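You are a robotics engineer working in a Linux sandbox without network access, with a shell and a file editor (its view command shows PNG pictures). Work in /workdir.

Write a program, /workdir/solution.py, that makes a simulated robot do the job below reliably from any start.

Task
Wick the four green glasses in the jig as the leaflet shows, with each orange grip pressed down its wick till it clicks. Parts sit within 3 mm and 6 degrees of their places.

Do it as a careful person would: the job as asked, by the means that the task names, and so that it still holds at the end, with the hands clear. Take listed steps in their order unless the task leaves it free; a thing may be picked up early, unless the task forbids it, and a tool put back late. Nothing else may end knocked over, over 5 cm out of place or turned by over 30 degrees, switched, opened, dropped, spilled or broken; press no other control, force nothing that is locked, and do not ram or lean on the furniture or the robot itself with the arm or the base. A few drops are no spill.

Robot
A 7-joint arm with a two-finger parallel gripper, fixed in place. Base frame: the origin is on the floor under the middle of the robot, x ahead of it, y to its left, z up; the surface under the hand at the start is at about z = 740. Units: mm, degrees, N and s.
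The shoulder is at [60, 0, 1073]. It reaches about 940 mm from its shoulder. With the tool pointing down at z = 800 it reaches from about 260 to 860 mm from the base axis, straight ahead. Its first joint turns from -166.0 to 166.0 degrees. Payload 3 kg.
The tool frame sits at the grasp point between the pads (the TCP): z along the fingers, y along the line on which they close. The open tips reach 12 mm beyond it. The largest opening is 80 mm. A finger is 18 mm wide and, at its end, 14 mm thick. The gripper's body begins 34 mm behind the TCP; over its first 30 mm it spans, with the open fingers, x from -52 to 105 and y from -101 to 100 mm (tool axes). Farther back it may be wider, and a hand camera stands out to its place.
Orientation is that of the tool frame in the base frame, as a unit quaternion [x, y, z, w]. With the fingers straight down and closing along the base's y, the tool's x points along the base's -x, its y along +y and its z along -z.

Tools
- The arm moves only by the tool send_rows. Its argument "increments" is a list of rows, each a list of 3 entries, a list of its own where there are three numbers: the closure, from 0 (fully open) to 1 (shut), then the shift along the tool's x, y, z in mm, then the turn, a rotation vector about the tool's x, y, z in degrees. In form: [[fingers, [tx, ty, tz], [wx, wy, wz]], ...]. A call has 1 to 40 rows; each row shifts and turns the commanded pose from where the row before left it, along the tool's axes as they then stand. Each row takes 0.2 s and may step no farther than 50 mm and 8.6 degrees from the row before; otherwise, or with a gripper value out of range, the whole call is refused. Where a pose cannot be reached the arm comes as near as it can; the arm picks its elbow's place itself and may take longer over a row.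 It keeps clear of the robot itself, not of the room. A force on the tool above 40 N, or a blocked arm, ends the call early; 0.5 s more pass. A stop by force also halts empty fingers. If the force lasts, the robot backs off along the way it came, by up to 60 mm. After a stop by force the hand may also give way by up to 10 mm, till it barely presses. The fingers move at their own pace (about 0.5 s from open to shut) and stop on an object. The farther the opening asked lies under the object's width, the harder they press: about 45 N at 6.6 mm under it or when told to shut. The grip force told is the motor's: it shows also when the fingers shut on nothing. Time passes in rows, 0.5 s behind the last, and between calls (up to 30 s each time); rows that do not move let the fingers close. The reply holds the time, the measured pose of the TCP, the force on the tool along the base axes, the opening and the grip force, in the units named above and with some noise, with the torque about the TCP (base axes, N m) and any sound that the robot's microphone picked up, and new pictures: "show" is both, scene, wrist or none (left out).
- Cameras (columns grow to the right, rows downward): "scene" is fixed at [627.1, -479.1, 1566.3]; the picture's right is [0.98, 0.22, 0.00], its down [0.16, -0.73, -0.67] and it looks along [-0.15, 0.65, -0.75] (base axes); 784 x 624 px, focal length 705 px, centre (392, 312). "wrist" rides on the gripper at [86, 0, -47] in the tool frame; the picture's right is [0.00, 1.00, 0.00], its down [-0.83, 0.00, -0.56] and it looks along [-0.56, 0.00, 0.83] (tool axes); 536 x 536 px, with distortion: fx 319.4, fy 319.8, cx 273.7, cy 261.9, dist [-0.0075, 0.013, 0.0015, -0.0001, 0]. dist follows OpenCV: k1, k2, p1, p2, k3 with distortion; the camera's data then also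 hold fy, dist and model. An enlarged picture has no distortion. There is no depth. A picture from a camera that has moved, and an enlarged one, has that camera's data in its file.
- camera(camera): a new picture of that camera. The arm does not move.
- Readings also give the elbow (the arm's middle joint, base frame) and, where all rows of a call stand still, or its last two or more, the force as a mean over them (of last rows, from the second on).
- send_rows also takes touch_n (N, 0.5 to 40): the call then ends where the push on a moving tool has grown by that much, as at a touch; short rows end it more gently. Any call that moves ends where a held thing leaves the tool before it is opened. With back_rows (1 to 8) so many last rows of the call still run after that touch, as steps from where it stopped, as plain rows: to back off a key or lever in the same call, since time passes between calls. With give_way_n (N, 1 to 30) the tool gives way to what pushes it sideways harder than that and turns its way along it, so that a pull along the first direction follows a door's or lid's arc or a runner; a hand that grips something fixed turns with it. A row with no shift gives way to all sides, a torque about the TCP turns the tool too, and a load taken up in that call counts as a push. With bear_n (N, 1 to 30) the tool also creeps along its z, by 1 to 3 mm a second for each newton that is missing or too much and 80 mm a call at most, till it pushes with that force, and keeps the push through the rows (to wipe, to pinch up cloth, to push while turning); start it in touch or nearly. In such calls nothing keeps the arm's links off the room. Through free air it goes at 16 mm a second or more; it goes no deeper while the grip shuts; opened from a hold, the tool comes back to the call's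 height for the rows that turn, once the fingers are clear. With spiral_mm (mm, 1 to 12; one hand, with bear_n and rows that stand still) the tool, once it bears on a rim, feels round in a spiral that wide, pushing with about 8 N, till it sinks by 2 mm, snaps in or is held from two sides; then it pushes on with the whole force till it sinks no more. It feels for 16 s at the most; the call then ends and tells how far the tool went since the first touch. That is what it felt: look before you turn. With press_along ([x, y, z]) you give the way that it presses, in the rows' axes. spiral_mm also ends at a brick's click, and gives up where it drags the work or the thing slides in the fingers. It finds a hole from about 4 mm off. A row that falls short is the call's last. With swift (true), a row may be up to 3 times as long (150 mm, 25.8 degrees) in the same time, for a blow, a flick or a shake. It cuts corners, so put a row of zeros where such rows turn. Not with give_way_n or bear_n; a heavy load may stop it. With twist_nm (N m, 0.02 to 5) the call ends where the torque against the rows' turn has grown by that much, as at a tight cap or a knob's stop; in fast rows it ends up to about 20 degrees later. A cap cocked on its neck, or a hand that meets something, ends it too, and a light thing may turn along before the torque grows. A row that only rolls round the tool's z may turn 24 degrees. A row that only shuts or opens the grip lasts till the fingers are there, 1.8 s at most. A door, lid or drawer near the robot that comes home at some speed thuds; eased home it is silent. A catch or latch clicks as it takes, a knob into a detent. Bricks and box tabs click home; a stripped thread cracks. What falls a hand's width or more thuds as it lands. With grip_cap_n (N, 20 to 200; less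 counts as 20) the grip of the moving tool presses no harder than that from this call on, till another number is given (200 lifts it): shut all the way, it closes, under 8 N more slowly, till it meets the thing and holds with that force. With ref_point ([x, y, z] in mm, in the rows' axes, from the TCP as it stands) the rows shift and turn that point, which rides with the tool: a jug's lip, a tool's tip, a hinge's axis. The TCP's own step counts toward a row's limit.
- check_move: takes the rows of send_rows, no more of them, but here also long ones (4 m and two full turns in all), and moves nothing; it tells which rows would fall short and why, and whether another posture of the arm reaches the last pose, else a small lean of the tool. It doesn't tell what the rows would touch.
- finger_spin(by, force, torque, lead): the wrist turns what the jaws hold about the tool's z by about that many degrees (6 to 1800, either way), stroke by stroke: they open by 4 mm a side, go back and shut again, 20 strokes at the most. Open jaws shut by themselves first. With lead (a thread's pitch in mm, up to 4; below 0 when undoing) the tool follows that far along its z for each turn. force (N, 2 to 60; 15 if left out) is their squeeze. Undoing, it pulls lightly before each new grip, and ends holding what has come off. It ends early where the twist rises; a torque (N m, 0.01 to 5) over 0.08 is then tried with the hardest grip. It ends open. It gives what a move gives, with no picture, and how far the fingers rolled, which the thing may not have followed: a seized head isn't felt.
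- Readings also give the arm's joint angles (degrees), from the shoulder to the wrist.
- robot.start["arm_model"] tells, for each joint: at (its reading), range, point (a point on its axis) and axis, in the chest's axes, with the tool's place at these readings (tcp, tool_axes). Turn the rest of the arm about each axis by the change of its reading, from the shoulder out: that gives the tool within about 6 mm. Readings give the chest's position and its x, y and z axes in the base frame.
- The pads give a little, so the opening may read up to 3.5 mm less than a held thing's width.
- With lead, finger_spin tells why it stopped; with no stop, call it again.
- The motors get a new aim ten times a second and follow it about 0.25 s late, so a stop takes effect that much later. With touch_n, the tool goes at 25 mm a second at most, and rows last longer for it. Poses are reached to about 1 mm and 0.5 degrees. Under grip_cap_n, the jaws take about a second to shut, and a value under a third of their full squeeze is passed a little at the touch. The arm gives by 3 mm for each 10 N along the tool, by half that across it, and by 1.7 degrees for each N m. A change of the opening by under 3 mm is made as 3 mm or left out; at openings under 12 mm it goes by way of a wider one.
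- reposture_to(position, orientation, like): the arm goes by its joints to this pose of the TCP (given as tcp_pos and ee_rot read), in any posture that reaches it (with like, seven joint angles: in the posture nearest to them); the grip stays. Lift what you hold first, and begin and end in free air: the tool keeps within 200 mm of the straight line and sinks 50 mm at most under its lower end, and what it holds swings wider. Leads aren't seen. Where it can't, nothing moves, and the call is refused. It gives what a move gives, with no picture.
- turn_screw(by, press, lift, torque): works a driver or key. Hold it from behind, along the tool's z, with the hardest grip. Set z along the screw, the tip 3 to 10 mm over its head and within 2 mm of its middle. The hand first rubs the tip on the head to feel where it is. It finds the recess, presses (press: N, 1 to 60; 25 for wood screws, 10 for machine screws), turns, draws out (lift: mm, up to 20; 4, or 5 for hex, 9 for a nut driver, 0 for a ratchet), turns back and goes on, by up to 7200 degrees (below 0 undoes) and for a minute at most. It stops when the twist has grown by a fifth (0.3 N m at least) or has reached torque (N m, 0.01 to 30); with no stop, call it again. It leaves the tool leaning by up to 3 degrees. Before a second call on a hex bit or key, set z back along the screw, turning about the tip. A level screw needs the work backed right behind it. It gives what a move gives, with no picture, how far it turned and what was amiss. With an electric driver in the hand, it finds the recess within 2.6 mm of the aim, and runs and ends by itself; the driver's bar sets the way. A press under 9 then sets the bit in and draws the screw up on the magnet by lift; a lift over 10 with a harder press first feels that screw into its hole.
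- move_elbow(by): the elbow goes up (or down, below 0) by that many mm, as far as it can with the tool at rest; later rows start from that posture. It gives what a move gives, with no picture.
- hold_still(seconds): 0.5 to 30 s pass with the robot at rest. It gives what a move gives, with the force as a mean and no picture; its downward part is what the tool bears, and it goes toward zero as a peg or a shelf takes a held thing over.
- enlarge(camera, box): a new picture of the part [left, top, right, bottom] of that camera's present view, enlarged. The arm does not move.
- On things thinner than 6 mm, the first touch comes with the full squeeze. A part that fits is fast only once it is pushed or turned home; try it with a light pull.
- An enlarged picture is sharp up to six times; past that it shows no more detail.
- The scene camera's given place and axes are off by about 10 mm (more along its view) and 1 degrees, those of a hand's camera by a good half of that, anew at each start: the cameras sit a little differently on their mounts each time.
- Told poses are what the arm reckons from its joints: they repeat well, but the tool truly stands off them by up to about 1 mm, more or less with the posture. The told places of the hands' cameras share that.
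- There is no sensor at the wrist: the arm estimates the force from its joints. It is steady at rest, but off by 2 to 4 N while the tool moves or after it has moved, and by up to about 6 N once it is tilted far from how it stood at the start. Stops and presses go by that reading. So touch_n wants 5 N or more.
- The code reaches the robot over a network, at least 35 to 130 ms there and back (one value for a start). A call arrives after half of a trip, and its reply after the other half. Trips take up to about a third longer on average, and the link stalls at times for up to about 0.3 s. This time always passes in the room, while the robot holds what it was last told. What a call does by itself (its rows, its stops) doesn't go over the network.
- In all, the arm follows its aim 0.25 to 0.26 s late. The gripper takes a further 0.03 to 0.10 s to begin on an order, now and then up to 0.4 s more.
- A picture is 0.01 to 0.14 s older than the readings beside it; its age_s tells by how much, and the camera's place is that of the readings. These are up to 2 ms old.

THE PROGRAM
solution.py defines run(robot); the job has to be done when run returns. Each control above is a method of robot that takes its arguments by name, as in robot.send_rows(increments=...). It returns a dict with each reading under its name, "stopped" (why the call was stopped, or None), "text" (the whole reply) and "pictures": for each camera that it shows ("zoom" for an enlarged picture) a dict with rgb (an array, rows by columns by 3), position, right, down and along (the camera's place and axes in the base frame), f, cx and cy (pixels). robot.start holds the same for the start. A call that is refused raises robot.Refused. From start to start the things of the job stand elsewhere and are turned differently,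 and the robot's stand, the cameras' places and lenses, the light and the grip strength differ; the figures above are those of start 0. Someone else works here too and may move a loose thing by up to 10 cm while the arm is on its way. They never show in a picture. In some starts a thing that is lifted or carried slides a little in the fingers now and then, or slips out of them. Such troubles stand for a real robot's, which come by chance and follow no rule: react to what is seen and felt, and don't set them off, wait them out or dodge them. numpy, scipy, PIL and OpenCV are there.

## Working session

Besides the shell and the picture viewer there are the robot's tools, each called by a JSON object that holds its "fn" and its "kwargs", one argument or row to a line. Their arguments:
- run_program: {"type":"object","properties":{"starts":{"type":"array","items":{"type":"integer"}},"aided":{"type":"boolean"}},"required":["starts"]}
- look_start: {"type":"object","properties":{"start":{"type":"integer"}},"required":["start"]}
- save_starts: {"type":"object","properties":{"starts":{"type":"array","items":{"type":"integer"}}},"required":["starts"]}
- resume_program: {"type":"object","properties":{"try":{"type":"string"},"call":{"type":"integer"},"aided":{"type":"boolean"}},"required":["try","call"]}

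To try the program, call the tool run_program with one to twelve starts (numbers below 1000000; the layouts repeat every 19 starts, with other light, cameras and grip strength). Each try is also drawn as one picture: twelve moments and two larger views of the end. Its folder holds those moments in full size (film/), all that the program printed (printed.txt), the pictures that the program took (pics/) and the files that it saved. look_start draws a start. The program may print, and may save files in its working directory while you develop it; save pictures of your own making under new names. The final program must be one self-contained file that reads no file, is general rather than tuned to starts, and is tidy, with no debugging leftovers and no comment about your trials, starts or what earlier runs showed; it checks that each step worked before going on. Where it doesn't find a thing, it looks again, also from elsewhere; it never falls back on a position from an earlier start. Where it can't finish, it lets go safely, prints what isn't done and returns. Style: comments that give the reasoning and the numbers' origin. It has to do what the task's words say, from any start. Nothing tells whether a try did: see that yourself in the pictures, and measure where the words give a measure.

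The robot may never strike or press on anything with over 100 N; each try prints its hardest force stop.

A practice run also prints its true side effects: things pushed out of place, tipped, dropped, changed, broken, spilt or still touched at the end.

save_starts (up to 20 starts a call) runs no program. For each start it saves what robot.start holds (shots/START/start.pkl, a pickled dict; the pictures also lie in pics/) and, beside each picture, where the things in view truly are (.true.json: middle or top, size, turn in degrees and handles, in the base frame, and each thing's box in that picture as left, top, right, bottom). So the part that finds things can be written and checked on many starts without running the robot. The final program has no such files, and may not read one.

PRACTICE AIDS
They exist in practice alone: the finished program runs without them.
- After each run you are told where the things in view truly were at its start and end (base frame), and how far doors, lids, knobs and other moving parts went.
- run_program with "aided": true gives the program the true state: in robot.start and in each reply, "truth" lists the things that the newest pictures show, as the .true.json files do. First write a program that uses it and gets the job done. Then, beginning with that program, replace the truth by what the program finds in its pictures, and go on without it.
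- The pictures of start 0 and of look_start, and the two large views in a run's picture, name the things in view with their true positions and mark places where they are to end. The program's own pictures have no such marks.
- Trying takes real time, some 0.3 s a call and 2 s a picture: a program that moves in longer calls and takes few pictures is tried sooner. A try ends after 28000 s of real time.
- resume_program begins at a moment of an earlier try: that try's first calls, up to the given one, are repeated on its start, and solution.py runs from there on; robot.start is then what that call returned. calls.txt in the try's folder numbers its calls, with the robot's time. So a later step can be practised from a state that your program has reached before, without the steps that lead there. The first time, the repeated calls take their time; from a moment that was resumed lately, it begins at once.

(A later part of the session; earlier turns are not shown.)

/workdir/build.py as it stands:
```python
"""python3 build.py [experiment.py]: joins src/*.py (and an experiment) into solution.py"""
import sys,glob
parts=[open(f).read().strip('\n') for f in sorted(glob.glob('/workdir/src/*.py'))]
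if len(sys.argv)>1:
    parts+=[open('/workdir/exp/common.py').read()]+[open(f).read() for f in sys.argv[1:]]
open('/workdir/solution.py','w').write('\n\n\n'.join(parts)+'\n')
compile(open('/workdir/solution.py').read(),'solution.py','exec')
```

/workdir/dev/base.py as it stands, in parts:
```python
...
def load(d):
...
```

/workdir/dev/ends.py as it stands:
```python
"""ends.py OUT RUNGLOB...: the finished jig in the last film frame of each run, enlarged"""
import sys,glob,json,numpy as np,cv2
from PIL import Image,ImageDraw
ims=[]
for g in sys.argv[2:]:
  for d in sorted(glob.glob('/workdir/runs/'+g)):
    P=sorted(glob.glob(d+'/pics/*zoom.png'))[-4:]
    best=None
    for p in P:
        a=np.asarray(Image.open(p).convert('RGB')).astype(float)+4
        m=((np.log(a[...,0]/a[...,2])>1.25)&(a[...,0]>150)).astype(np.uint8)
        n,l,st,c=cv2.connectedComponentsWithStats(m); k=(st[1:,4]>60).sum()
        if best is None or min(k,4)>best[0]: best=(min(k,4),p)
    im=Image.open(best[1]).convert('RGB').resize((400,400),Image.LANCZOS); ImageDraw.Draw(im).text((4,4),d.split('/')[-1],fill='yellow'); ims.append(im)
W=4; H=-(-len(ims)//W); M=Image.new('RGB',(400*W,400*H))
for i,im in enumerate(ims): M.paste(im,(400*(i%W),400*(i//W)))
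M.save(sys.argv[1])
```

{"fn": "run_program", "kwargs": {
  "starts": [210,211,212,213,214,215,216,217,218,219],
  "aided": false
}}

```text
start 210: the program ran to its end; ended at 977 s after 509 calls; force stops 0; side effects: none; picture: runs/032_start210/film.png
truly, at the start (base frame, mm): wicking jig middle [431.0, 301.0, 766.0], turned -45.0 degrees; candle glass middle [71.0, 443.0, 783.0], turned -71.0 degrees; candle glass middle [204.0, 513.0, 783.0], turned 85.0 degrees; candle glass middle [242.0, 611.0, 783.0], turned -91.0 degrees; candle glass middle [129.0, 363.0, 783.0], turned -22.0 degrees; waxed wick middle [551.0, 97.0, 805.0], turned -45.0 degrees; waxed wick middle [582.0, 66.0, 805.0], turned -45.0 degrees; waxed wick middle [613.0, 35.0, 805.0], turned -45.0 degrees; waxed wick middle [644.0, 4.0, 805.0], turned -45.0 degrees; centring bar middle [566.0, 316.0, 759.0], turned 112.0 degrees; centring bar middle [616.0, 128.0, 759.0], turned -171.0 degrees; centring bar middle [690.0, 106.0, 759.0], turned 45.0 degrees; centring bar middle [724.0, 72.0, 759.0], turned 45.0 degrees; wick grip middle [284.0, 275.0, 760.0], turned -91.0 degrees; wick grip middle [315.0, 242.0, 760.0], turned 92.0 degrees; wick grip middle [721.0, 211.0, 747.0], turned 133.0 degrees
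truly, at the end (base frame, mm): wicking jig middle [431.0, 301.0, 766.0], turned -45.0 degrees; candle glass middle [345.0, 388.0, 797.0], turned -101.0 degrees; candle glass middle [460.0, 273.0, 797.0], turned 9.0 degrees; candle glass middle [402.0, 331.0, 797.0], turned -80.0 degrees; candle glass middle [517.0, 215.0, 797.0], turned -96.0 degrees; waxed wick middle [345.0, 389.0, 820.0], turned -15.0 degrees; waxed wick middle [517.0, 214.0, 820.0], turned -49.0 degrees; waxed wick middle [402.0, 331.0, 820.0], turned 18.0 degrees; waxed wick middle [460.0, 274.0, 820.0], turned -29.0 degrees; centring bar middle [403.0, 331.0, 830.0], turned -134.0 degrees; centring bar middle [517.0, 214.0, 830.0], turned -135.0 degrees; centring bar middle [345.0, 389.0, 830.0], turned -135.0 degrees; centring bar middle [460.0, 274.0, 830.0], turned 48.0 degrees; wick grip middle [460.0, 274.0, 845.0], turned -120.0 degrees; wick grip middle [345.0, 389.0, 845.0], turned 95.0 degrees; wick grip middle [517.0, 214.0, 845.0], turned 168.0 degrees
Setback: the glass slipped out of the fingers.
Setback: the glass is not where it was.
Setback: the grip seems to be the wrong way round.

start 211: the program ran to its end; ended at 642 s after 317 calls; force stops 0; side effects: none; picture: runs/032_start211/film.png
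truly, at the start (base frame, mm): wicking jig middle [573.0, 372.0, 766.0], turned -45.0 degrees; candle glass middle [301.0, 601.0, 783.0], turned 115.0 degrees; candle glass middle [340.0, 367.0, 783.0], turned 139.0 degrees; candle glass middle [243.0, 467.0, 783.0], turned -100.0 degrees; candle glass middle [359.0, 508.0, 783.0], turned -77.0 degrees; waxed wick middle [692.0, 168.0, 805.0], turned -45.0 degrees; waxed wick middle [723.0, 136.0, 805.0], turned -45.0 degrees; waxed wick middle [754.0, 105.0, 805.0], turned -45.0 degrees; waxed wick middle [786.0, 74.0, 805.0], turned -45.0 degrees; centring bar middle [858.0, 267.0, 759.0], turned -11.0 degrees; centring bar middle [798.0, 211.0, 759.0], turned 45.0 degrees; centring bar middle [592.0, 217.0, 759.0], turned 131.0 degrees; centring bar middle [659.0, 103.0, 759.0], turned -36.0 degrees; wick grip middle [416.0, 330.0, 760.0], turned 103.0 degrees; wick grip middle [611.0, 88.0, 760.0], turned 143.0 degrees; wick grip middle [532.0, 173.0, 760.0], turned 21.0 degrees
truly, at the end (base frame, mm): wicking jig middle [573.0, 372.0, 766.0], turned -45.0 degrees; candle glass middle [601.0, 343.0, 797.0], turned 54.0 degrees; candle glass middle [660.0, 284.0, 797.0], turned 75.0 degrees; candle glass middle [487.0, 459.0, 797.0], turned -115.0 degrees; candle glass middle [544.0, 400.0, 797.0], turned -106.0 degrees; waxed wick middle [487.0, 459.0, 820.0], turned -15.0 degrees; waxed wick middle [545.0, 401.0, 820.0], turned -35.0 degrees; waxed wick middle [659.0, 284.0, 820.0], turned -49.0 degrees; waxed wick middle [601.0, 343.0, 820.0], turned -31.0 degrees; centring bar middle [659.0, 284.0, 830.0], turned 45.0 degrees; centring bar middle [602.0, 342.0, 830.0], turned 45.0 degrees; centring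 bar middle [487.0, 459.0, 830.0], turned -135.0 degrees; centring bar middle [545.0, 400.0, 830.0], turned -136.0 degrees; wick grip middle [487.0, 459.0, 845.0], turned 118.0 degrees; wick grip middle [601.0, 343.0, 845.0], turned 160.0 degrees; wick grip middle [545.0, 401.0, 845.0], turned 21.0 degrees
Setback: the glass slipped out of the fingers.

start 212: the program ran to its end; ended at 633 s after 320 calls; force stops 0; side effects: none; picture: runs/032_start212/film.png
truly, at the start (base frame, mm): wicking jig middle [573.0, 231.0, 766.0], turned -45.0 degrees; candle glass middle [217.0, 359.0, 783.0], turned -173.0 degrees; candle glass middle [452.0, 520.0, 783.0], turned -174.0 degrees; candle glass middle [399.0, 368.0, 783.0], turned 38.0 degrees; candle glass middle [373.0, 279.0, 783.0], turned -31.0 degrees; waxed wick middle [692.0, 26.0, 805.0], turned -45.0 degrees; waxed wick middle [723.0, -5.0, 805.0], turned -45.0 degrees; waxed wick middle [754.0, -36.0, 805.0], turned -45.0 degrees; waxed wick middle [786.0, -67.0, 805.0], turned -45.0 degrees; centring bar middle [764.0, 103.0, 759.0], turned 45.0 degrees; centring bar middle [706.0, 235.0, 759.0], turned -11.0 degrees; centring bar middle [765.0, 185.0, 759.0], turned -121.0 degrees; centring bar middle [865.0, 17.0, 759.0], turned 3.0 degrees; wick grip middle [454.0, 229.0, 760.0], turned -45.0 degrees; wick grip middle [404.0, 157.0, 760.0], turned 108.0 degrees; wick grip middle [443.0, 172.0, 760.0], turned 162.0 degrees
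truly, at the end (base frame, mm): wicking jig middle [573.0, 231.0, 766.0], turned -45.0 degrees; candle glass middle [485.0, 317.0, 797.0], turned 158.0 degrees; candle glass middle [660.0, 143.0, 797.0], turned 138.0 degrees; candle glass middle [602.0, 201.0, 797.0], turned 40.0 degrees; candle glass middle [544.0, 259.0, 797.0], turned -79.0 degrees; waxed wick middle [486.0, 317.0, 820.0], turned -27.0 degrees; waxed wick middle [544.0, 258.0, 820.0], turned 1.0 degrees; waxed wick middle [602.0, 200.0, 820.0], turned 4.0 degrees; centring bar middle [544.0, 258.0, 830.0], turned -135.0 degrees; centring bar middle [601.0, 201.0, 830.0], turned 45.0 degrees; centring bar middle [485.0, 317.0, 830.0], turned -133.0 degrees; centring bar middle [660.0, 143.0, 830.0], turned 45.0 degrees; wick grip middle [544.0, 258.0, 845.0], turned -14.0 degrees; wick grip middle [486.0, 317.0, 845.0], turned 122.0 degrees; wick grip middle [602.0, 200.0, 845.0], turned 161.0 degrees; wick grip middle [660.0, 143.0, 845.0], turned -105.0 degrees
Setback: the glass slipped out of the fingers.

start 213: the program ran to its end; ended at 631 s after 311 calls; force stops 1, the hardest at 40 N; side effects: none; picture: runs/032_start213/film.png
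truly, at the start (base frame, mm): wicking jig middle [467.0, 337.0, 766.0], turned -45.0 degrees; candle glass middle [231.0, 501.0, 783.0], turned -144.0 degrees; candle glass middle [346.0, 538.0, 783.0], turned 99.0 degrees; candle glass middle [438.0, 508.0, 783.0], turned -116.0 degrees; candle glass middle [112.0, 470.0, 783.0], turned -170.0 degrees; waxed wick middle [586.0, 132.0, 805.0], turned -45.0 degrees; waxed wick middle [617.0, 101.0, 805.0], turned -45.0 degrees; waxed wick middle [648.0, 70.0, 805.0], turned -45.0 degrees; waxed wick middle [680.0, 39.0, 805.0], turned -45.0 degrees; centring bar middle [436.0, 211.0, 759.0], turned -4.0 degrees; centring bar middle [798.0, 173.0, 759.0], turned 119.0 degrees; centring bar middle [725.0, 141.0, 759.0], turned 45.0 degrees; centring bar middle [551.0, 95.0, 759.0], turned -55.0 degrees; wick grip middle [348.0, 335.0, 760.0], turned -45.0 degrees; wick grip middle [402.0, 151.0, 760.0], turned 48.0 degrees; wick grip middle [506.0, 409.0, 760.0], turned 136.0 degrees
truly, at the end (base frame, mm): wicking jig middle [467.0, 337.0, 766.0], turned -45.0 degrees; candle glass middle [379.0, 424.0, 797.0], turned -160.0 degrees; candle glass middle [495.0, 309.0, 797.0], turned 54.0 degrees; candle glass middle [553.0, 250.0, 797.0], turned -160.0 degrees; candle glass middle [437.0, 366.0, 797.0], turned 115.0 degrees; waxed wick middle [379.0, 425.0, 820.0], turned -20.0 degrees; waxed wick middle [438.0, 367.0, 820.0], turned -20.0 degrees; waxed wick middle [495.0, 309.0, 820.0], turned -31.0 degrees; waxed wick middle [553.0, 251.0, 820.0], turned -37.0 degrees; centring bar middle [437.0, 366.0, 830.0], turned 45.0 degrees; centring bar middle [495.0, 309.0, 830.0], turned 47.0 degrees; centring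 bar middle [553.0, 251.0, 830.0], turned 47.0 degrees; centring bar middle [379.0, 425.0, 830.0], turned 45.0 degrees; wick grip middle [438.0, 367.0, 845.0], turned -44.0 degrees; wick grip middle [379.0, 425.0, 845.0], turned 78.0 degrees; wick grip middle [553.0, 251.0, 845.0], turned 106.0 degrees

start 214: the program ran to its end; ended at 635 s after 327 calls; force stops 0; side effects: none; picture: runs/032_start214/film.png
truly, at the start (base frame, mm): wicking jig middle [573.0, 372.0, 766.0], turned -45.0 degrees; candle glass middle [471.0, 645.0, 783.0], turned 83.0 degrees; candle glass middle [367.0, 448.0, 783.0], turned -83.0 degrees; candle glass middle [231.0, 483.0, 783.0], turned -81.0 degrees; candle glass middle [370.0, 329.0, 783.0], turned 98.0 degrees; waxed wick middle [692.0, 168.0, 805.0], turned -45.0 degrees; waxed wick middle [723.0, 136.0, 805.0], turned -45.0 degrees; waxed wick middle [754.0, 105.0, 805.0], turned -45.0 degrees; waxed wick middle [786.0, 74.0, 805.0], turned -45.0 degrees; centring bar middle [793.0, 294.0, 759.0], turned 172.0 degrees; centring bar middle [728.0, 353.0, 759.0], turned 98.0 degrees; centring bar middle [747.0, 209.0, 759.0], turned -18.0 degrees; centring bar middle [865.0, 143.0, 759.0], turned 45.0 degrees; wick grip middle [454.0, 370.0, 760.0], turned -45.0 degrees; wick grip middle [532.0, 173.0, 760.0], turned 35.0 degrees; wick grip middle [506.0, 212.0, 760.0], turned -14.0 degrees
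truly, at the end (base frame, mm): wicking jig middle [573.0, 372.0, 766.0], turned -45.0 degrees; candle glass middle [486.0, 459.0, 797.0], turned 67.0 degrees; candle glass middle [544.0, 402.0, 797.0], turned -141.0 degrees; candle glass middle [602.0, 344.0, 797.0], turned -137.0 degrees; candle glass middle [660.0, 286.0, 797.0], turned 59.0 degrees; waxed wick middle [486.0, 460.0, 820.0], turned 19.0 degrees; waxed wick middle [659.0, 286.0, 820.0], turned -36.0 degrees; waxed wick middle [544.0, 403.0, 820.0], turned -33.0 degrees; waxed wick middle [602.0, 345.0, 820.0], turned -40.0 degrees; centring bar middle [602.0, 344.0, 830.0], turned 45.0 degrees; centring bar middle [659.0, 286.0, 830.0], turned -134.0 degrees; centring bar middle [544.0, 402.0, 830.0], turned 46.0 degrees; centring bar middle [486.0, 460.0, 830.0], turned 45.0 degrees; wick grip middle [486.0, 460.0, 845.0], turned -44.0 degrees; wick grip middle [659.0, 286.0, 845.0], turned 94.0 degrees; wick grip middle [602.0, 345.0, 845.0], turned -14.0 degrees

start 215: the program ran to its end; ended at 677 s after 331 calls; force stops 0; side effects: none; picture: runs/032_start215/film.png
truly, at the start (base frame, mm): wicking jig middle [608.0, 337.0, 766.0], turned -45.0 degrees; candle glass middle [429.0, 494.0, 783.0], turned 96.0 degrees; candle glass middle [529.0, 623.0, 778.0], turned 58.0 degrees; candle glass middle [344.0, 393.0, 783.0], turned 31.0 degrees; candle glass middle [399.0, 600.0, 783.0], turned 74.0 degrees; waxed wick middle [728.0, 132.0, 805.0], turned -45.0 degrees; waxed wick middle [759.0, 101.0, 805.0], turned -45.0 degrees; waxed wick middle [790.0, 70.0, 805.0], turned -45.0 degrees; waxed wick middle [821.0, 39.0, 805.0], turned -45.0 degrees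; centring bar middle [766.0, 344.0, 759.0], turned -66.0 degrees; centring bar middle [660.0, 144.0, 759.0], turned -123.0 degrees; centring bar middle [830.0, 163.0, 759.0], turned 50.0 degrees; centring bar middle [829.0, 238.0, 759.0], turned 80.0 degrees; wick grip middle [438.0, 298.0, 760.0], turned 70.0 degrees; wick grip middle [537.0, 185.0, 760.0], turned -139.0 degrees; wick grip middle [680.0, 373.0, 760.0], turned -121.0 degrees
truly, at the end (base frame, mm): wicking jig middle [608.0, 337.0, 766.0], turned -45.0 degrees; candle glass middle [638.0, 308.0, 797.0], turned 82.0 degrees; candle glass middle [521.0, 423.0, 797.0], turned 61.0 degrees; candle glass middle [579.0, 365.0, 797.0], turned -12.0 degrees; candle glass middle [696.0, 249.0, 797.0], turned 14.0 degrees; waxed wick middle [638.0, 309.0, 820.0], turned -44.0 degrees; waxed wick middle [696.0, 250.0, 820.0], turned -48.0 degrees; waxed wick middle [521.0, 423.0, 820.0], turned -22.0 degrees; waxed wick middle [578.0, 365.0, 820.0], turned -38.0 degrees; centring bar middle [521.0, 423.0, 830.0], turned -135.0 degrees; centring bar middle [638.0, 308.0, 830.0], turned -136.0 degrees; centring bar middle [696.0, 250.0, 830.0], turned 45.0 degrees; centring bar middle [579.0, 365.0, 830.0], turned -135.0 degrees; wick grip middle [521.0, 423.0, 845.0], turned 71.0 degrees; wick grip middle [638.0, 309.0, 845.0], turned -109.0 degrees; wick grip middle [578.0, 365.0, 845.0], turned -101.0 degrees

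start 216: the program ran to its end; ended at 629 s after 316 calls; force stops 0; side effects: none; picture: runs/032_start216/film.png
truly, at the start (base frame, mm): wicking jig middle [467.0, 407.0, 766.0], turned -45.0 degrees; candle glass middle [250.0, 411.0, 783.0], turned -60.0 degrees; candle glass middle [153.0, 585.0, 783.0], turned 12.0 degrees; candle glass middle [265.0, 614.0, 783.0], turned 20.0 degrees; candle glass middle [374.0, 630.0, 783.0], turned -138.0 degrees; waxed wick middle [586.0, 203.0, 805.0], turned -45.0 degrees; waxed wick middle [617.0, 172.0, 805.0], turned -45.0 degrees; waxed wick middle [648.0, 141.0, 805.0], turned -45.0 degrees; waxed wick middle [680.0, 110.0, 805.0], turned -45.0 degrees; centring bar middle [689.0, 332.0, 759.0], turned 76.0 degrees; centring bar middle [791.0, 257.0, 759.0], turned -25.0 degrees; centring bar middle [621.0, 369.0, 759.0], turned -20.0 degrees; centring bar middle [725.0, 177.0, 759.0], turned 141.0 degrees; wick grip middle [313.0, 363.0, 760.0], turned -108.0 degrees; wick grip middle [435.0, 254.0, 760.0], turned -83.0 degrees; wick grip middle [508.0, 144.0, 760.0], turned 179.0 degrees
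truly, at the end (base frame, mm): wicking jig middle [467.0, 407.0, 766.0], turned -45.0 degrees; candle glass middle [380.0, 495.0, 797.0], turned -73.0 degrees; candle glass middle [496.0, 379.0, 797.0], turned -71.0 degrees; candle glass middle [438.0, 437.0, 797.0], turned 46.0 degrees; candle glass middle [553.0, 321.0, 797.0], turned 157.0 degrees; waxed wick middle [497.0, 380.0, 820.0], turned 22.0 degrees; waxed wick middle [554.0, 321.0, 820.0], turned -30.0 degrees; waxed wick middle [381.0, 496.0, 820.0], turned 34.0 degrees; waxed wick middle [439.0, 438.0, 820.0], turned -23.0 degrees; centring bar middle [438.0, 437.0, 830.0], turned 45.0 degrees; centring bar middle [496.0, 380.0, 830.0], turned -134.0 degrees; centring bar middle [553.0, 320.0, 830.0], turned 46.0 degrees; centring bar middle [381.0, 496.0, 830.0], turned -135.0 degrees; wick grip middle [381.0, 496.0, 845.0], turned -108.0 degrees; wick grip middle [497.0, 380.0, 845.0], turned -64.0 degrees; wick grip middle [554.0, 321.0, 845.0], turned -166.0 degrees

start 217: the program ran to its end; ended at 762 s after 352 calls; force stops 0; side effects: none; picture: runs/032_start217/film.png
truly, at the start (base frame, mm): wicking jig middle [573.0, 301.0, 766.0], turned -45.0 degrees; candle glass middle [362.0, 413.0, 783.0], turned 163.0 degrees; candle glass middle [265.0, 390.0, 783.0], turned -87.0 degrees; candle glass middle [375.0, 580.0, 783.0], turned -18.0 degrees; candle glass middle [274.0, 518.0, 783.0], turned 113.0 degrees; waxed wick middle [692.0, 97.0, 805.0], turned -45.0 degrees; waxed wick middle [723.0, 66.0, 805.0], turned -45.0 degrees; waxed wick middle [754.0, 35.0, 805.0], turned -45.0 degrees; waxed wick middle [786.0, 4.0, 805.0], turned -45.0 degrees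; centring bar middle [760.0, 284.0, 759.0], turned 115.0 degrees; centring bar middle [598.0, 124.0, 759.0], turned -12.0 degrees; centring bar middle [739.0, 131.0, 759.0], turned -24.0 degrees; centring bar middle [907.0, 136.0, 759.0], turned 9.0 degrees; wick grip middle [393.0, 235.0, 760.0], turned 63.0 degrees; wick grip middle [465.0, 211.0, 760.0], turned 173.0 degrees; wick grip middle [639.0, 338.0, 760.0], turned 155.0 degrees
truly, at the end (base frame, mm): wicking jig middle [573.0, 301.0, 766.0], turned -45.0 degrees; candle glass middle [660.0, 215.0, 797.0], turned 114.0 degrees; candle glass middle [543.0, 330.0, 797.0], turned -143.0 degrees; candle glass middle [487.0, 389.0, 797.0], turned -37.0 degrees; candle glass middle [601.0, 272.0, 797.0], turned 53.0 degrees; waxed wick middle [660.0, 214.0, 820.0], turned -46.0 degrees; waxed wick middle [487.0, 388.0, 820.0], turned 22.0 degrees; waxed wick middle [543.0, 331.0, 820.0], turned -32.0 degrees; waxed wick middle [601.0, 271.0, 820.0], turned -35.0 degrees; centring bar middle [544.0, 331.0, 830.0], turned -134.0 degrees; centring bar middle [488.0, 388.0, 830.0], turned 47.0 degrees; centring bar middle [660.0, 215.0, 830.0], turned 45.0 degrees; centring bar middle [601.0, 271.0, 830.0], turned 45.0 degrees; wick grip middle [543.0, 331.0, 845.0], turned 64.0 degrees; wick grip middle [660.0, 214.0, 845.0], turned 173.0 degrees; wick grip middle [487.0, 388.0, 845.0], turned -175.0 degrees
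Setback: the wick is not seated.

start 218: the program ran to its end; ended at 715 s after 339 calls; force stops 0; side effects: none; picture: runs/032_start218/film.png
truly, at the start (base frame, mm): wicking jig middle [467.0, 407.0, 766.0], turned -45.0 degrees; candle glass middle [119.0, 560.0, 783.0], turned 135.0 degrees; candle glass middle [238.0, 678.0, 783.0], turned 35.0 degrees; candle glass middle [204.0, 420.0, 783.0], turned 161.0 degrees; candle glass middle [366.0, 605.0, 783.0], turned -137.0 degrees; waxed wick middle [586.0, 203.0, 805.0], turned -45.0 degrees; waxed wick middle [617.0, 172.0, 805.0], turned -45.0 degrees; waxed wick middle [648.0, 141.0, 805.0], turned -45.0 degrees; waxed wick middle [680.0, 110.0, 805.0], turned -45.0 degrees; centring bar middle [796.0, 243.0, 759.0], turned 81.0 degrees; centring bar middle [718.0, 173.0, 759.0], turned -36.0 degrees; centring bar middle [622.0, 367.0, 759.0], turned -45.0 degrees; centring bar middle [637.0, 214.0, 759.0], turned 137.0 degrees; wick grip middle [319.0, 377.0, 760.0], turned -78.0 degrees; wick grip middle [474.0, 142.0, 760.0], turned 122.0 degrees; wick grip middle [547.0, 430.0, 760.0], turned 66.0 degrees
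truly, at the end (base frame, mm): wicking jig middle [467.0, 407.0, 766.0], turned -45.0 degrees; candle glass middle [380.0, 494.0, 797.0], turned 105.0 degrees; candle glass middle [496.0, 378.0, 797.0], turned -39.0 degrees; candle glass middle [554.0, 321.0, 797.0], turned 83.0 degrees; candle glass middle [439.0, 437.0, 797.0], turned -126.0 degrees; waxed wick middle [554.0, 321.0, 820.0], turned -29.0 degrees; waxed wick middle [439.0, 437.0, 820.0], turned 21.0 degrees; waxed wick middle [497.0, 378.0, 820.0], turned -24.0 degrees; centring bar middle [380.0, 495.0, 830.0], turned -135.0 degrees; centring bar middle [439.0, 437.0, 830.0], turned 45.0 degrees; centring bar middle [496.0, 378.0, 830.0], turned 46.0 degrees; centring bar middle [554.0, 321.0, 830.0], turned -135.0 degrees; wick grip middle [380.0, 495.0, 845.0], turned -80.0 degrees; wick grip middle [497.0, 378.0, 845.0], turned 138.0 degrees; wick grip middle [554.0, 321.0, 845.0], turned 62.0 degrees; wick grip middle [439.0, 437.0, 845.0], turned -123.0 degrees

start 219: the program ran to its end; ended at 579 s after 275 calls; force stops 0; side effects: none; picture: runs/032_start219/film.png
truly, at the start (base frame, mm): wicking jig middle [537.0, 266.0, 766.0], turned -45.0 degrees; candle glass middle [209.0, 433.0, 783.0], turned -135.0 degrees; candle glass middle [418.0, 548.0, 783.0], turned -14.0 degrees; candle glass middle [265.0, 482.0, 783.0], turned 146.0 degrees; candle glass middle [404.0, 269.0, 783.0], turned -142.0 degrees; waxed wick middle [657.0, 62.0, 805.0], turned -45.0 degrees; waxed wick middle [688.0, 30.0, 805.0], turned -45.0 degrees; waxed wick middle [719.0, -1.0, 805.0], turned -45.0 degrees; waxed wick middle [750.0, -32.0, 805.0], turned -45.0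 degrees; centring bar middle [826.0, 160.0, 759.0], turned -112.0 degrees; centring bar middle [707.0, -86.0, 759.0], turned 168.0 degrees; centring bar middle [796.0, 71.0, 759.0], turned 45.0 degrees; centring bar middle [830.0, 37.0, 759.0], turned 45.0 degrees; wick grip middle [313.0, 235.0, 760.0], turned -110.0 degrees; wick grip middle [624.0, 361.0, 760.0], turned -58.0 degrees; wick grip middle [435.0, 170.0, 760.0], turned 171.0 degrees
truly, at the end (base frame, mm): wicking jig middle [538.0, 266.0, 766.0], turned -45.0 degrees; candle glass middle [451.0, 353.0, 797.0], turned -162.0 degrees; candle glass middle [567.0, 238.0, 797.0], turned -77.0 degrees; candle glass middle [625.0, 180.0, 797.0], turned 78.0 degrees; candle glass middle [509.0, 295.0, 797.0], turned -172.0 degrees; waxed wick middle [625.0, 180.0, 820.0], turned -47.0 degrees; waxed wick middle [451.0, 354.0, 820.0], turned -33.0 degrees; waxed wick middle [510.0, 295.0, 820.0], turned -34.0 degrees; waxed wick middle [567.0, 239.0, 820.0], turned -38.0 degrees; centring bar middle [451.0, 354.0, 830.0], turned -135.0 degrees; centring bar middle [567.0, 238.0, 830.0], turned 47.0 degrees; centring bar middle [510.0, 295.0, 830.0], turned 47.0 degrees; centring bar middle [624.0, 180.0, 830.0], turned 45.0 degrees; wick grip middle [451.0, 354.0, 845.0], turned -110.0 degrees; wick grip middle [567.0, 239.0, 845.0], turned 149.0 degrees; wick grip middle [510.0, 295.0, 845.0], turned 171.0 degrees
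```

```bash
cd /workdir; python3 dev/ends.py /tmp/ends_b.png '032_*'; cat runs/032_start213/calls.txt | awk '{print $4}' | sort | uniq -c; grep -v "s send_rows$\|s enlarge$\|s move_elbow$" runs/032_start213/calls.txt | head; cat exp/common.py | head -40
```

```text
     80 enlarge
     48 move_elbow
    183 send_rows
import pickle,time
np.set_printoptions(precision=2,suppress=True,linewidth=170)
class Tap:
    """records what the robot replies"""
    def __init__(s,robot):
        s._r=robot; s.start=robot.start; s.Refused=robot.Refused; s.log=[]; s.truth=robot.start.get('truth',[])
    def __getattr__(s,name):
        f=getattr(s._r,name)
        def call(**k):
            r=f(**k)
            if r.get('truth'): s.truth=r['truth']
            q=dict(r); q['pictures']={c:dict(p,rgb=cv2.imencode('.png',p['rgb'])[1]) for c,p in (r.get('pictures') or {}).items()}
            s.log.append((name,k,q)); return r
        return call
    def save(s,**more): pickle.dump(dict(log=s.log,**more),open('log.pkl','wb'))
def things(robot,name):
    return [t for t in robot.truth if name in t['name']]
def tell(tag,arm):
    r=arm.reply
    print(tag,'t',r['t'],'tcp',arm.tool[:3,3],'aim-tcp',arm.aim[:3,3]-arm.tool[:3,3],'F',arm.force,'w',arm.width,r['gripper_force'],r['stopped'],[l for l in r['text'].split('\n') if 'sound' in l.lower() or 'click' in l.lower() or 'heard' in l.lower()])
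def quick_cal(arm,eye,J):
    yaw=heading(J[:3,1]); V=[]
    for u,v,z,dy,p in [(100,40,990,60,0),(90,20,930,30,-10),(0,40,960,0,10),(-90,20,930,-30,-10),(-100,40,990,-60,0),(-280,-30,1030,0,18),(-95,-30,1030,0,18),(95,-30,1030,0,18),(280,-30,1030,0,18)]:
        q=apply(J,[u,v,0]); q[2]=z
        arm.move(pose(q,hand(yaw+dy,p)),still=3); V.append(eye.look())
    eye.fix,P=calibrate(V)
    for v in V: v.update()
    return V,P
```

View /tmp/ends_b.png

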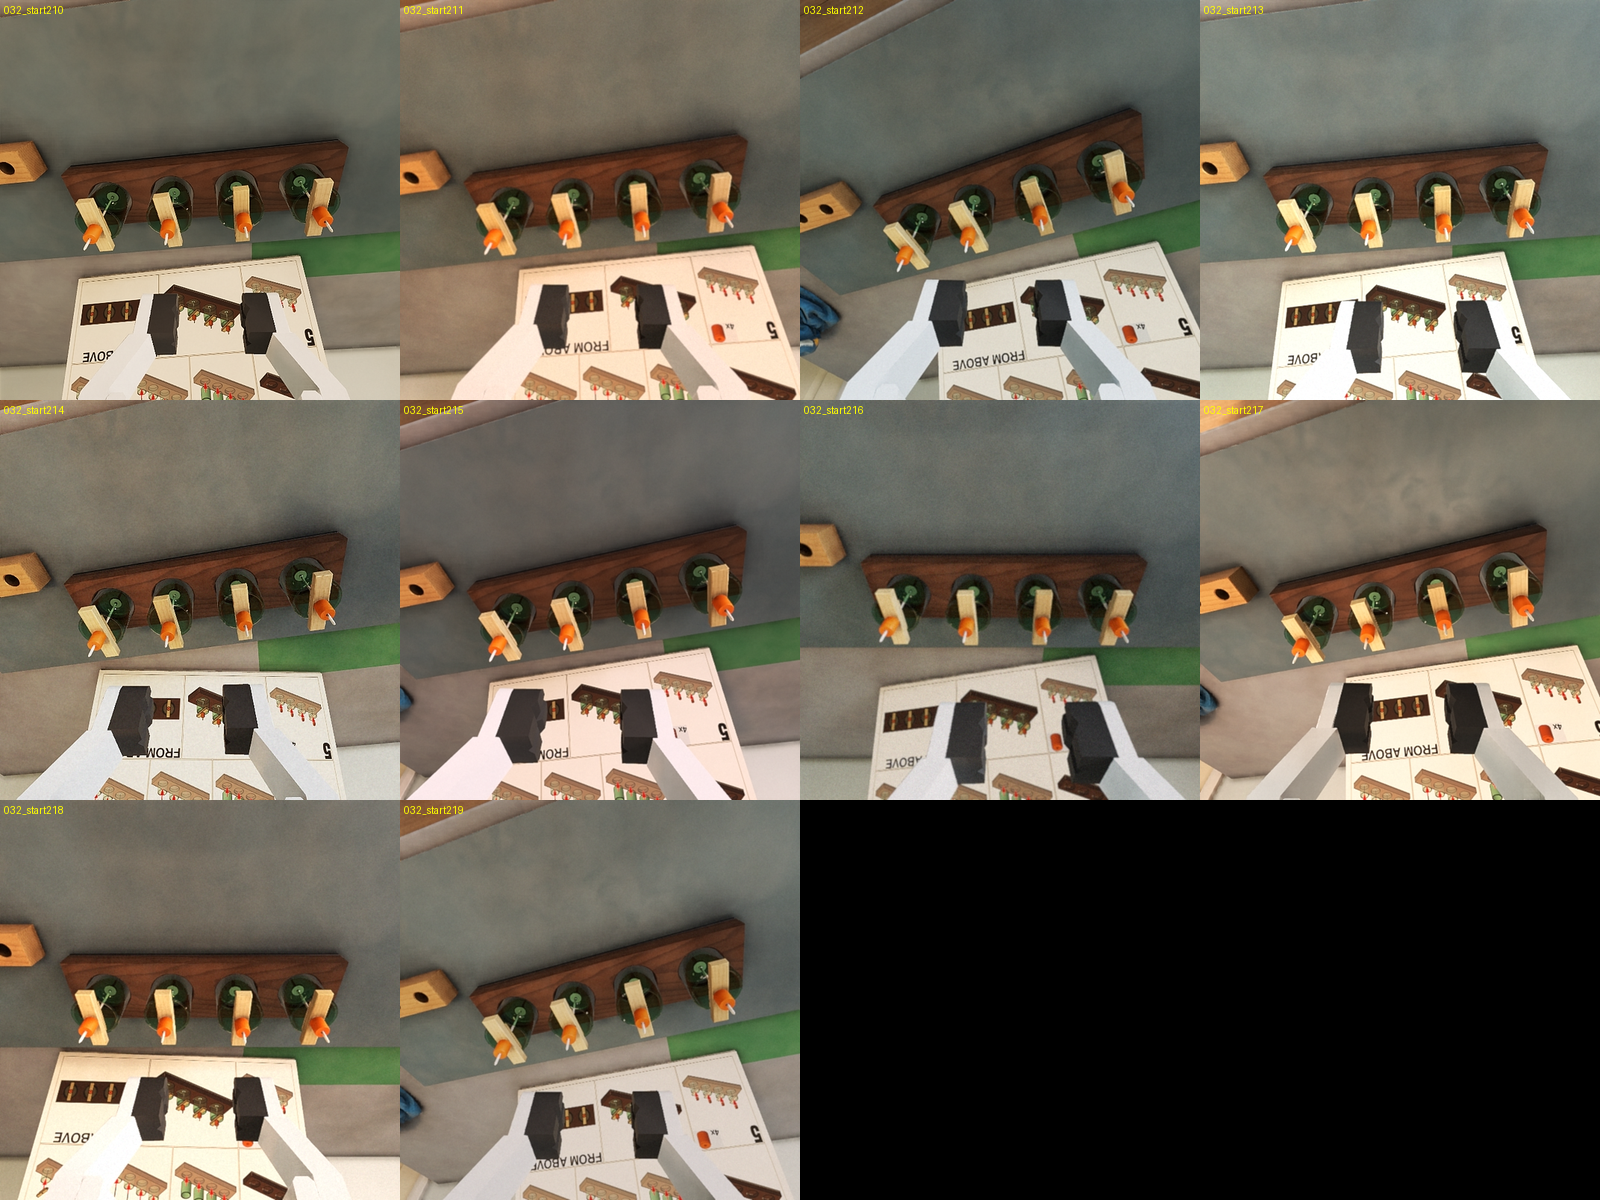

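```bash
cd /workdir; python3 build.py exp/dbg.py
```

```text
(no output)
```

{"fn": "run_program", "kwargs": {
  "starts": [213],
  "aided": true
}}

```text
start 213: the program ran to its end; ended at 659 s after 342 calls; force stops 0; side effects: none; picture: runs/033_start213/film.png
truly, at the start (base frame, mm): wicking jig middle [467.0, 337.0, 766.0], turned -45.0 degrees; candle glass middle [231.0, 501.0, 783.0], turned -144.0 degrees; candle glass middle [346.0, 538.0, 783.0], turned 99.0 degrees; candle glass middle [438.0, 508.0, 783.0], turned -116.0 degrees; candle glass middle [112.0, 470.0, 783.0], turned -170.0 degrees; waxed wick middle [586.0, 132.0, 805.0], turned -45.0 degrees; waxed wick middle [617.0, 101.0, 805.0], turned -45.0 degrees; waxed wick middle [648.0, 70.0, 805.0], turned -45.0 degrees; waxed wick middle [680.0, 39.0, 805.0], turned -45.0 degrees; centring bar middle [436.0, 211.0, 759.0], turned -4.0 degrees; centring bar middle [798.0, 173.0, 759.0], turned 119.0 degrees; centring bar middle [725.0, 141.0, 759.0], turned 45.0 degrees; centring bar middle [551.0, 95.0, 759.0], turned -55.0 degrees; wick grip middle [348.0, 335.0, 760.0], turned -45.0 degrees; wick grip middle [402.0, 151.0, 760.0], turned 48.0 degrees; wick grip middle [506.0, 409.0, 760.0], turned 136.0 degrees
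truly, at the end (base frame, mm): wicking jig middle [467.0, 337.0, 766.0], turned -45.0 degrees; candle glass middle [379.0, 424.0, 797.0], turned -158.0 degrees; candle glass middle [495.0, 309.0, 797.0], turned 53.0 degrees; candle glass middle [554.0, 250.0, 797.0], turned -168.0 degrees; candle glass middle [438.0, 366.0, 797.0], turned -169.0 degrees; waxed wick middle [495.0, 309.0, 820.0], turned -34.0 degrees; waxed wick middle [554.0, 250.0, 820.0], turned -43.0 degrees; waxed wick middle [380.0, 424.0, 820.0], turned -12.0 degrees; waxed wick middle [438.0, 367.0, 820.0], turned -29.0 degrees; centring bar middle [553.0, 250.0, 830.0], turned 45.0 degrees; centring bar middle [495.0, 309.0, 830.0], turned 46.0 degrees; centring bar middle [438.0, 367.0, 830.0], turned 45.0 degrees; centring bar middle [380.0, 424.0, 830.0], turned 45.0 degrees; wick grip middle [380.0, 424.0, 845.0], turned -60.0 degrees; wick grip middle [554.0, 250.0, 845.0], turned 62.0 degrees; wick grip middle [495.0, 309.0, 845.0], turned 108.0 degrees
```

```bash
cd /workdir; python3 build.py; cmp solution.py runs/032_start219/solution.py && echo restored; N=8 python3 dev/sum.py 033; grep "touch" runs/033_start213/steps.txt | tail -14 | cut -c1-170; python3 - <<'E'
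import pickle,numpy as np
D=pickle.load(open('/workdir/runs/033_start213/log.pkl','rb'))
for i,(n,k,r) in enumerate(D['log']):
    s=r.get('stopped')
    if (s and 'changed by as much' not in s) or np.linalg.norm(r.get('ft_force',[0]))>28: print(i+1,n,{a:b for a,b in k.items() if a!='increments'},s,r['tcp_pos'],r['ft_force'],r.get('heard'))
E
```

```text
restored
== 033_start213 picks 16
   VERDICT ok worst 1.5 
   touch 7 above goal 4.1 F [ 1.2 -0.6  2.5]  
   touch 6 above goal 6.4 F [ 1.5 -0.9  3.9]  
   touch 6 above goal 3.0 F [ 0.7 -0.9  2.4]  
   touch 6 above goal 3.5 F [ 0.8 -0.2  1.7]  
   touch 6 above goal 4.1 F [ 1.2 -0.2  0.8]  
   touch 7 above goal 3.8 F [ 0.5 -1.5  1.8]  
   touch 7 above goal 4.0 F [0.6 0.7 2.3]  
   touch 7 above goal 5.6 F [ 0.1 -1.2  1.2]  
   touch 7 above goal 4.0 F [0.6 0.  0.6]  
   touch 7 above goal 4.7 F [ 0.8 -1.2  1.7]  
   touch 12 above goal 12.9 F [ 0.3 -1.4  2. ] snap 
   touch 7 above goal 4.1 F [ 0.8 -1.3  0.7] snap 
   touch 7 above goal 3.9 F [ 0.5 -1.1  1.4] snap 
   touch 7 above goal 3.6 F [ 0.7 -0.8  2. ] snap 
```

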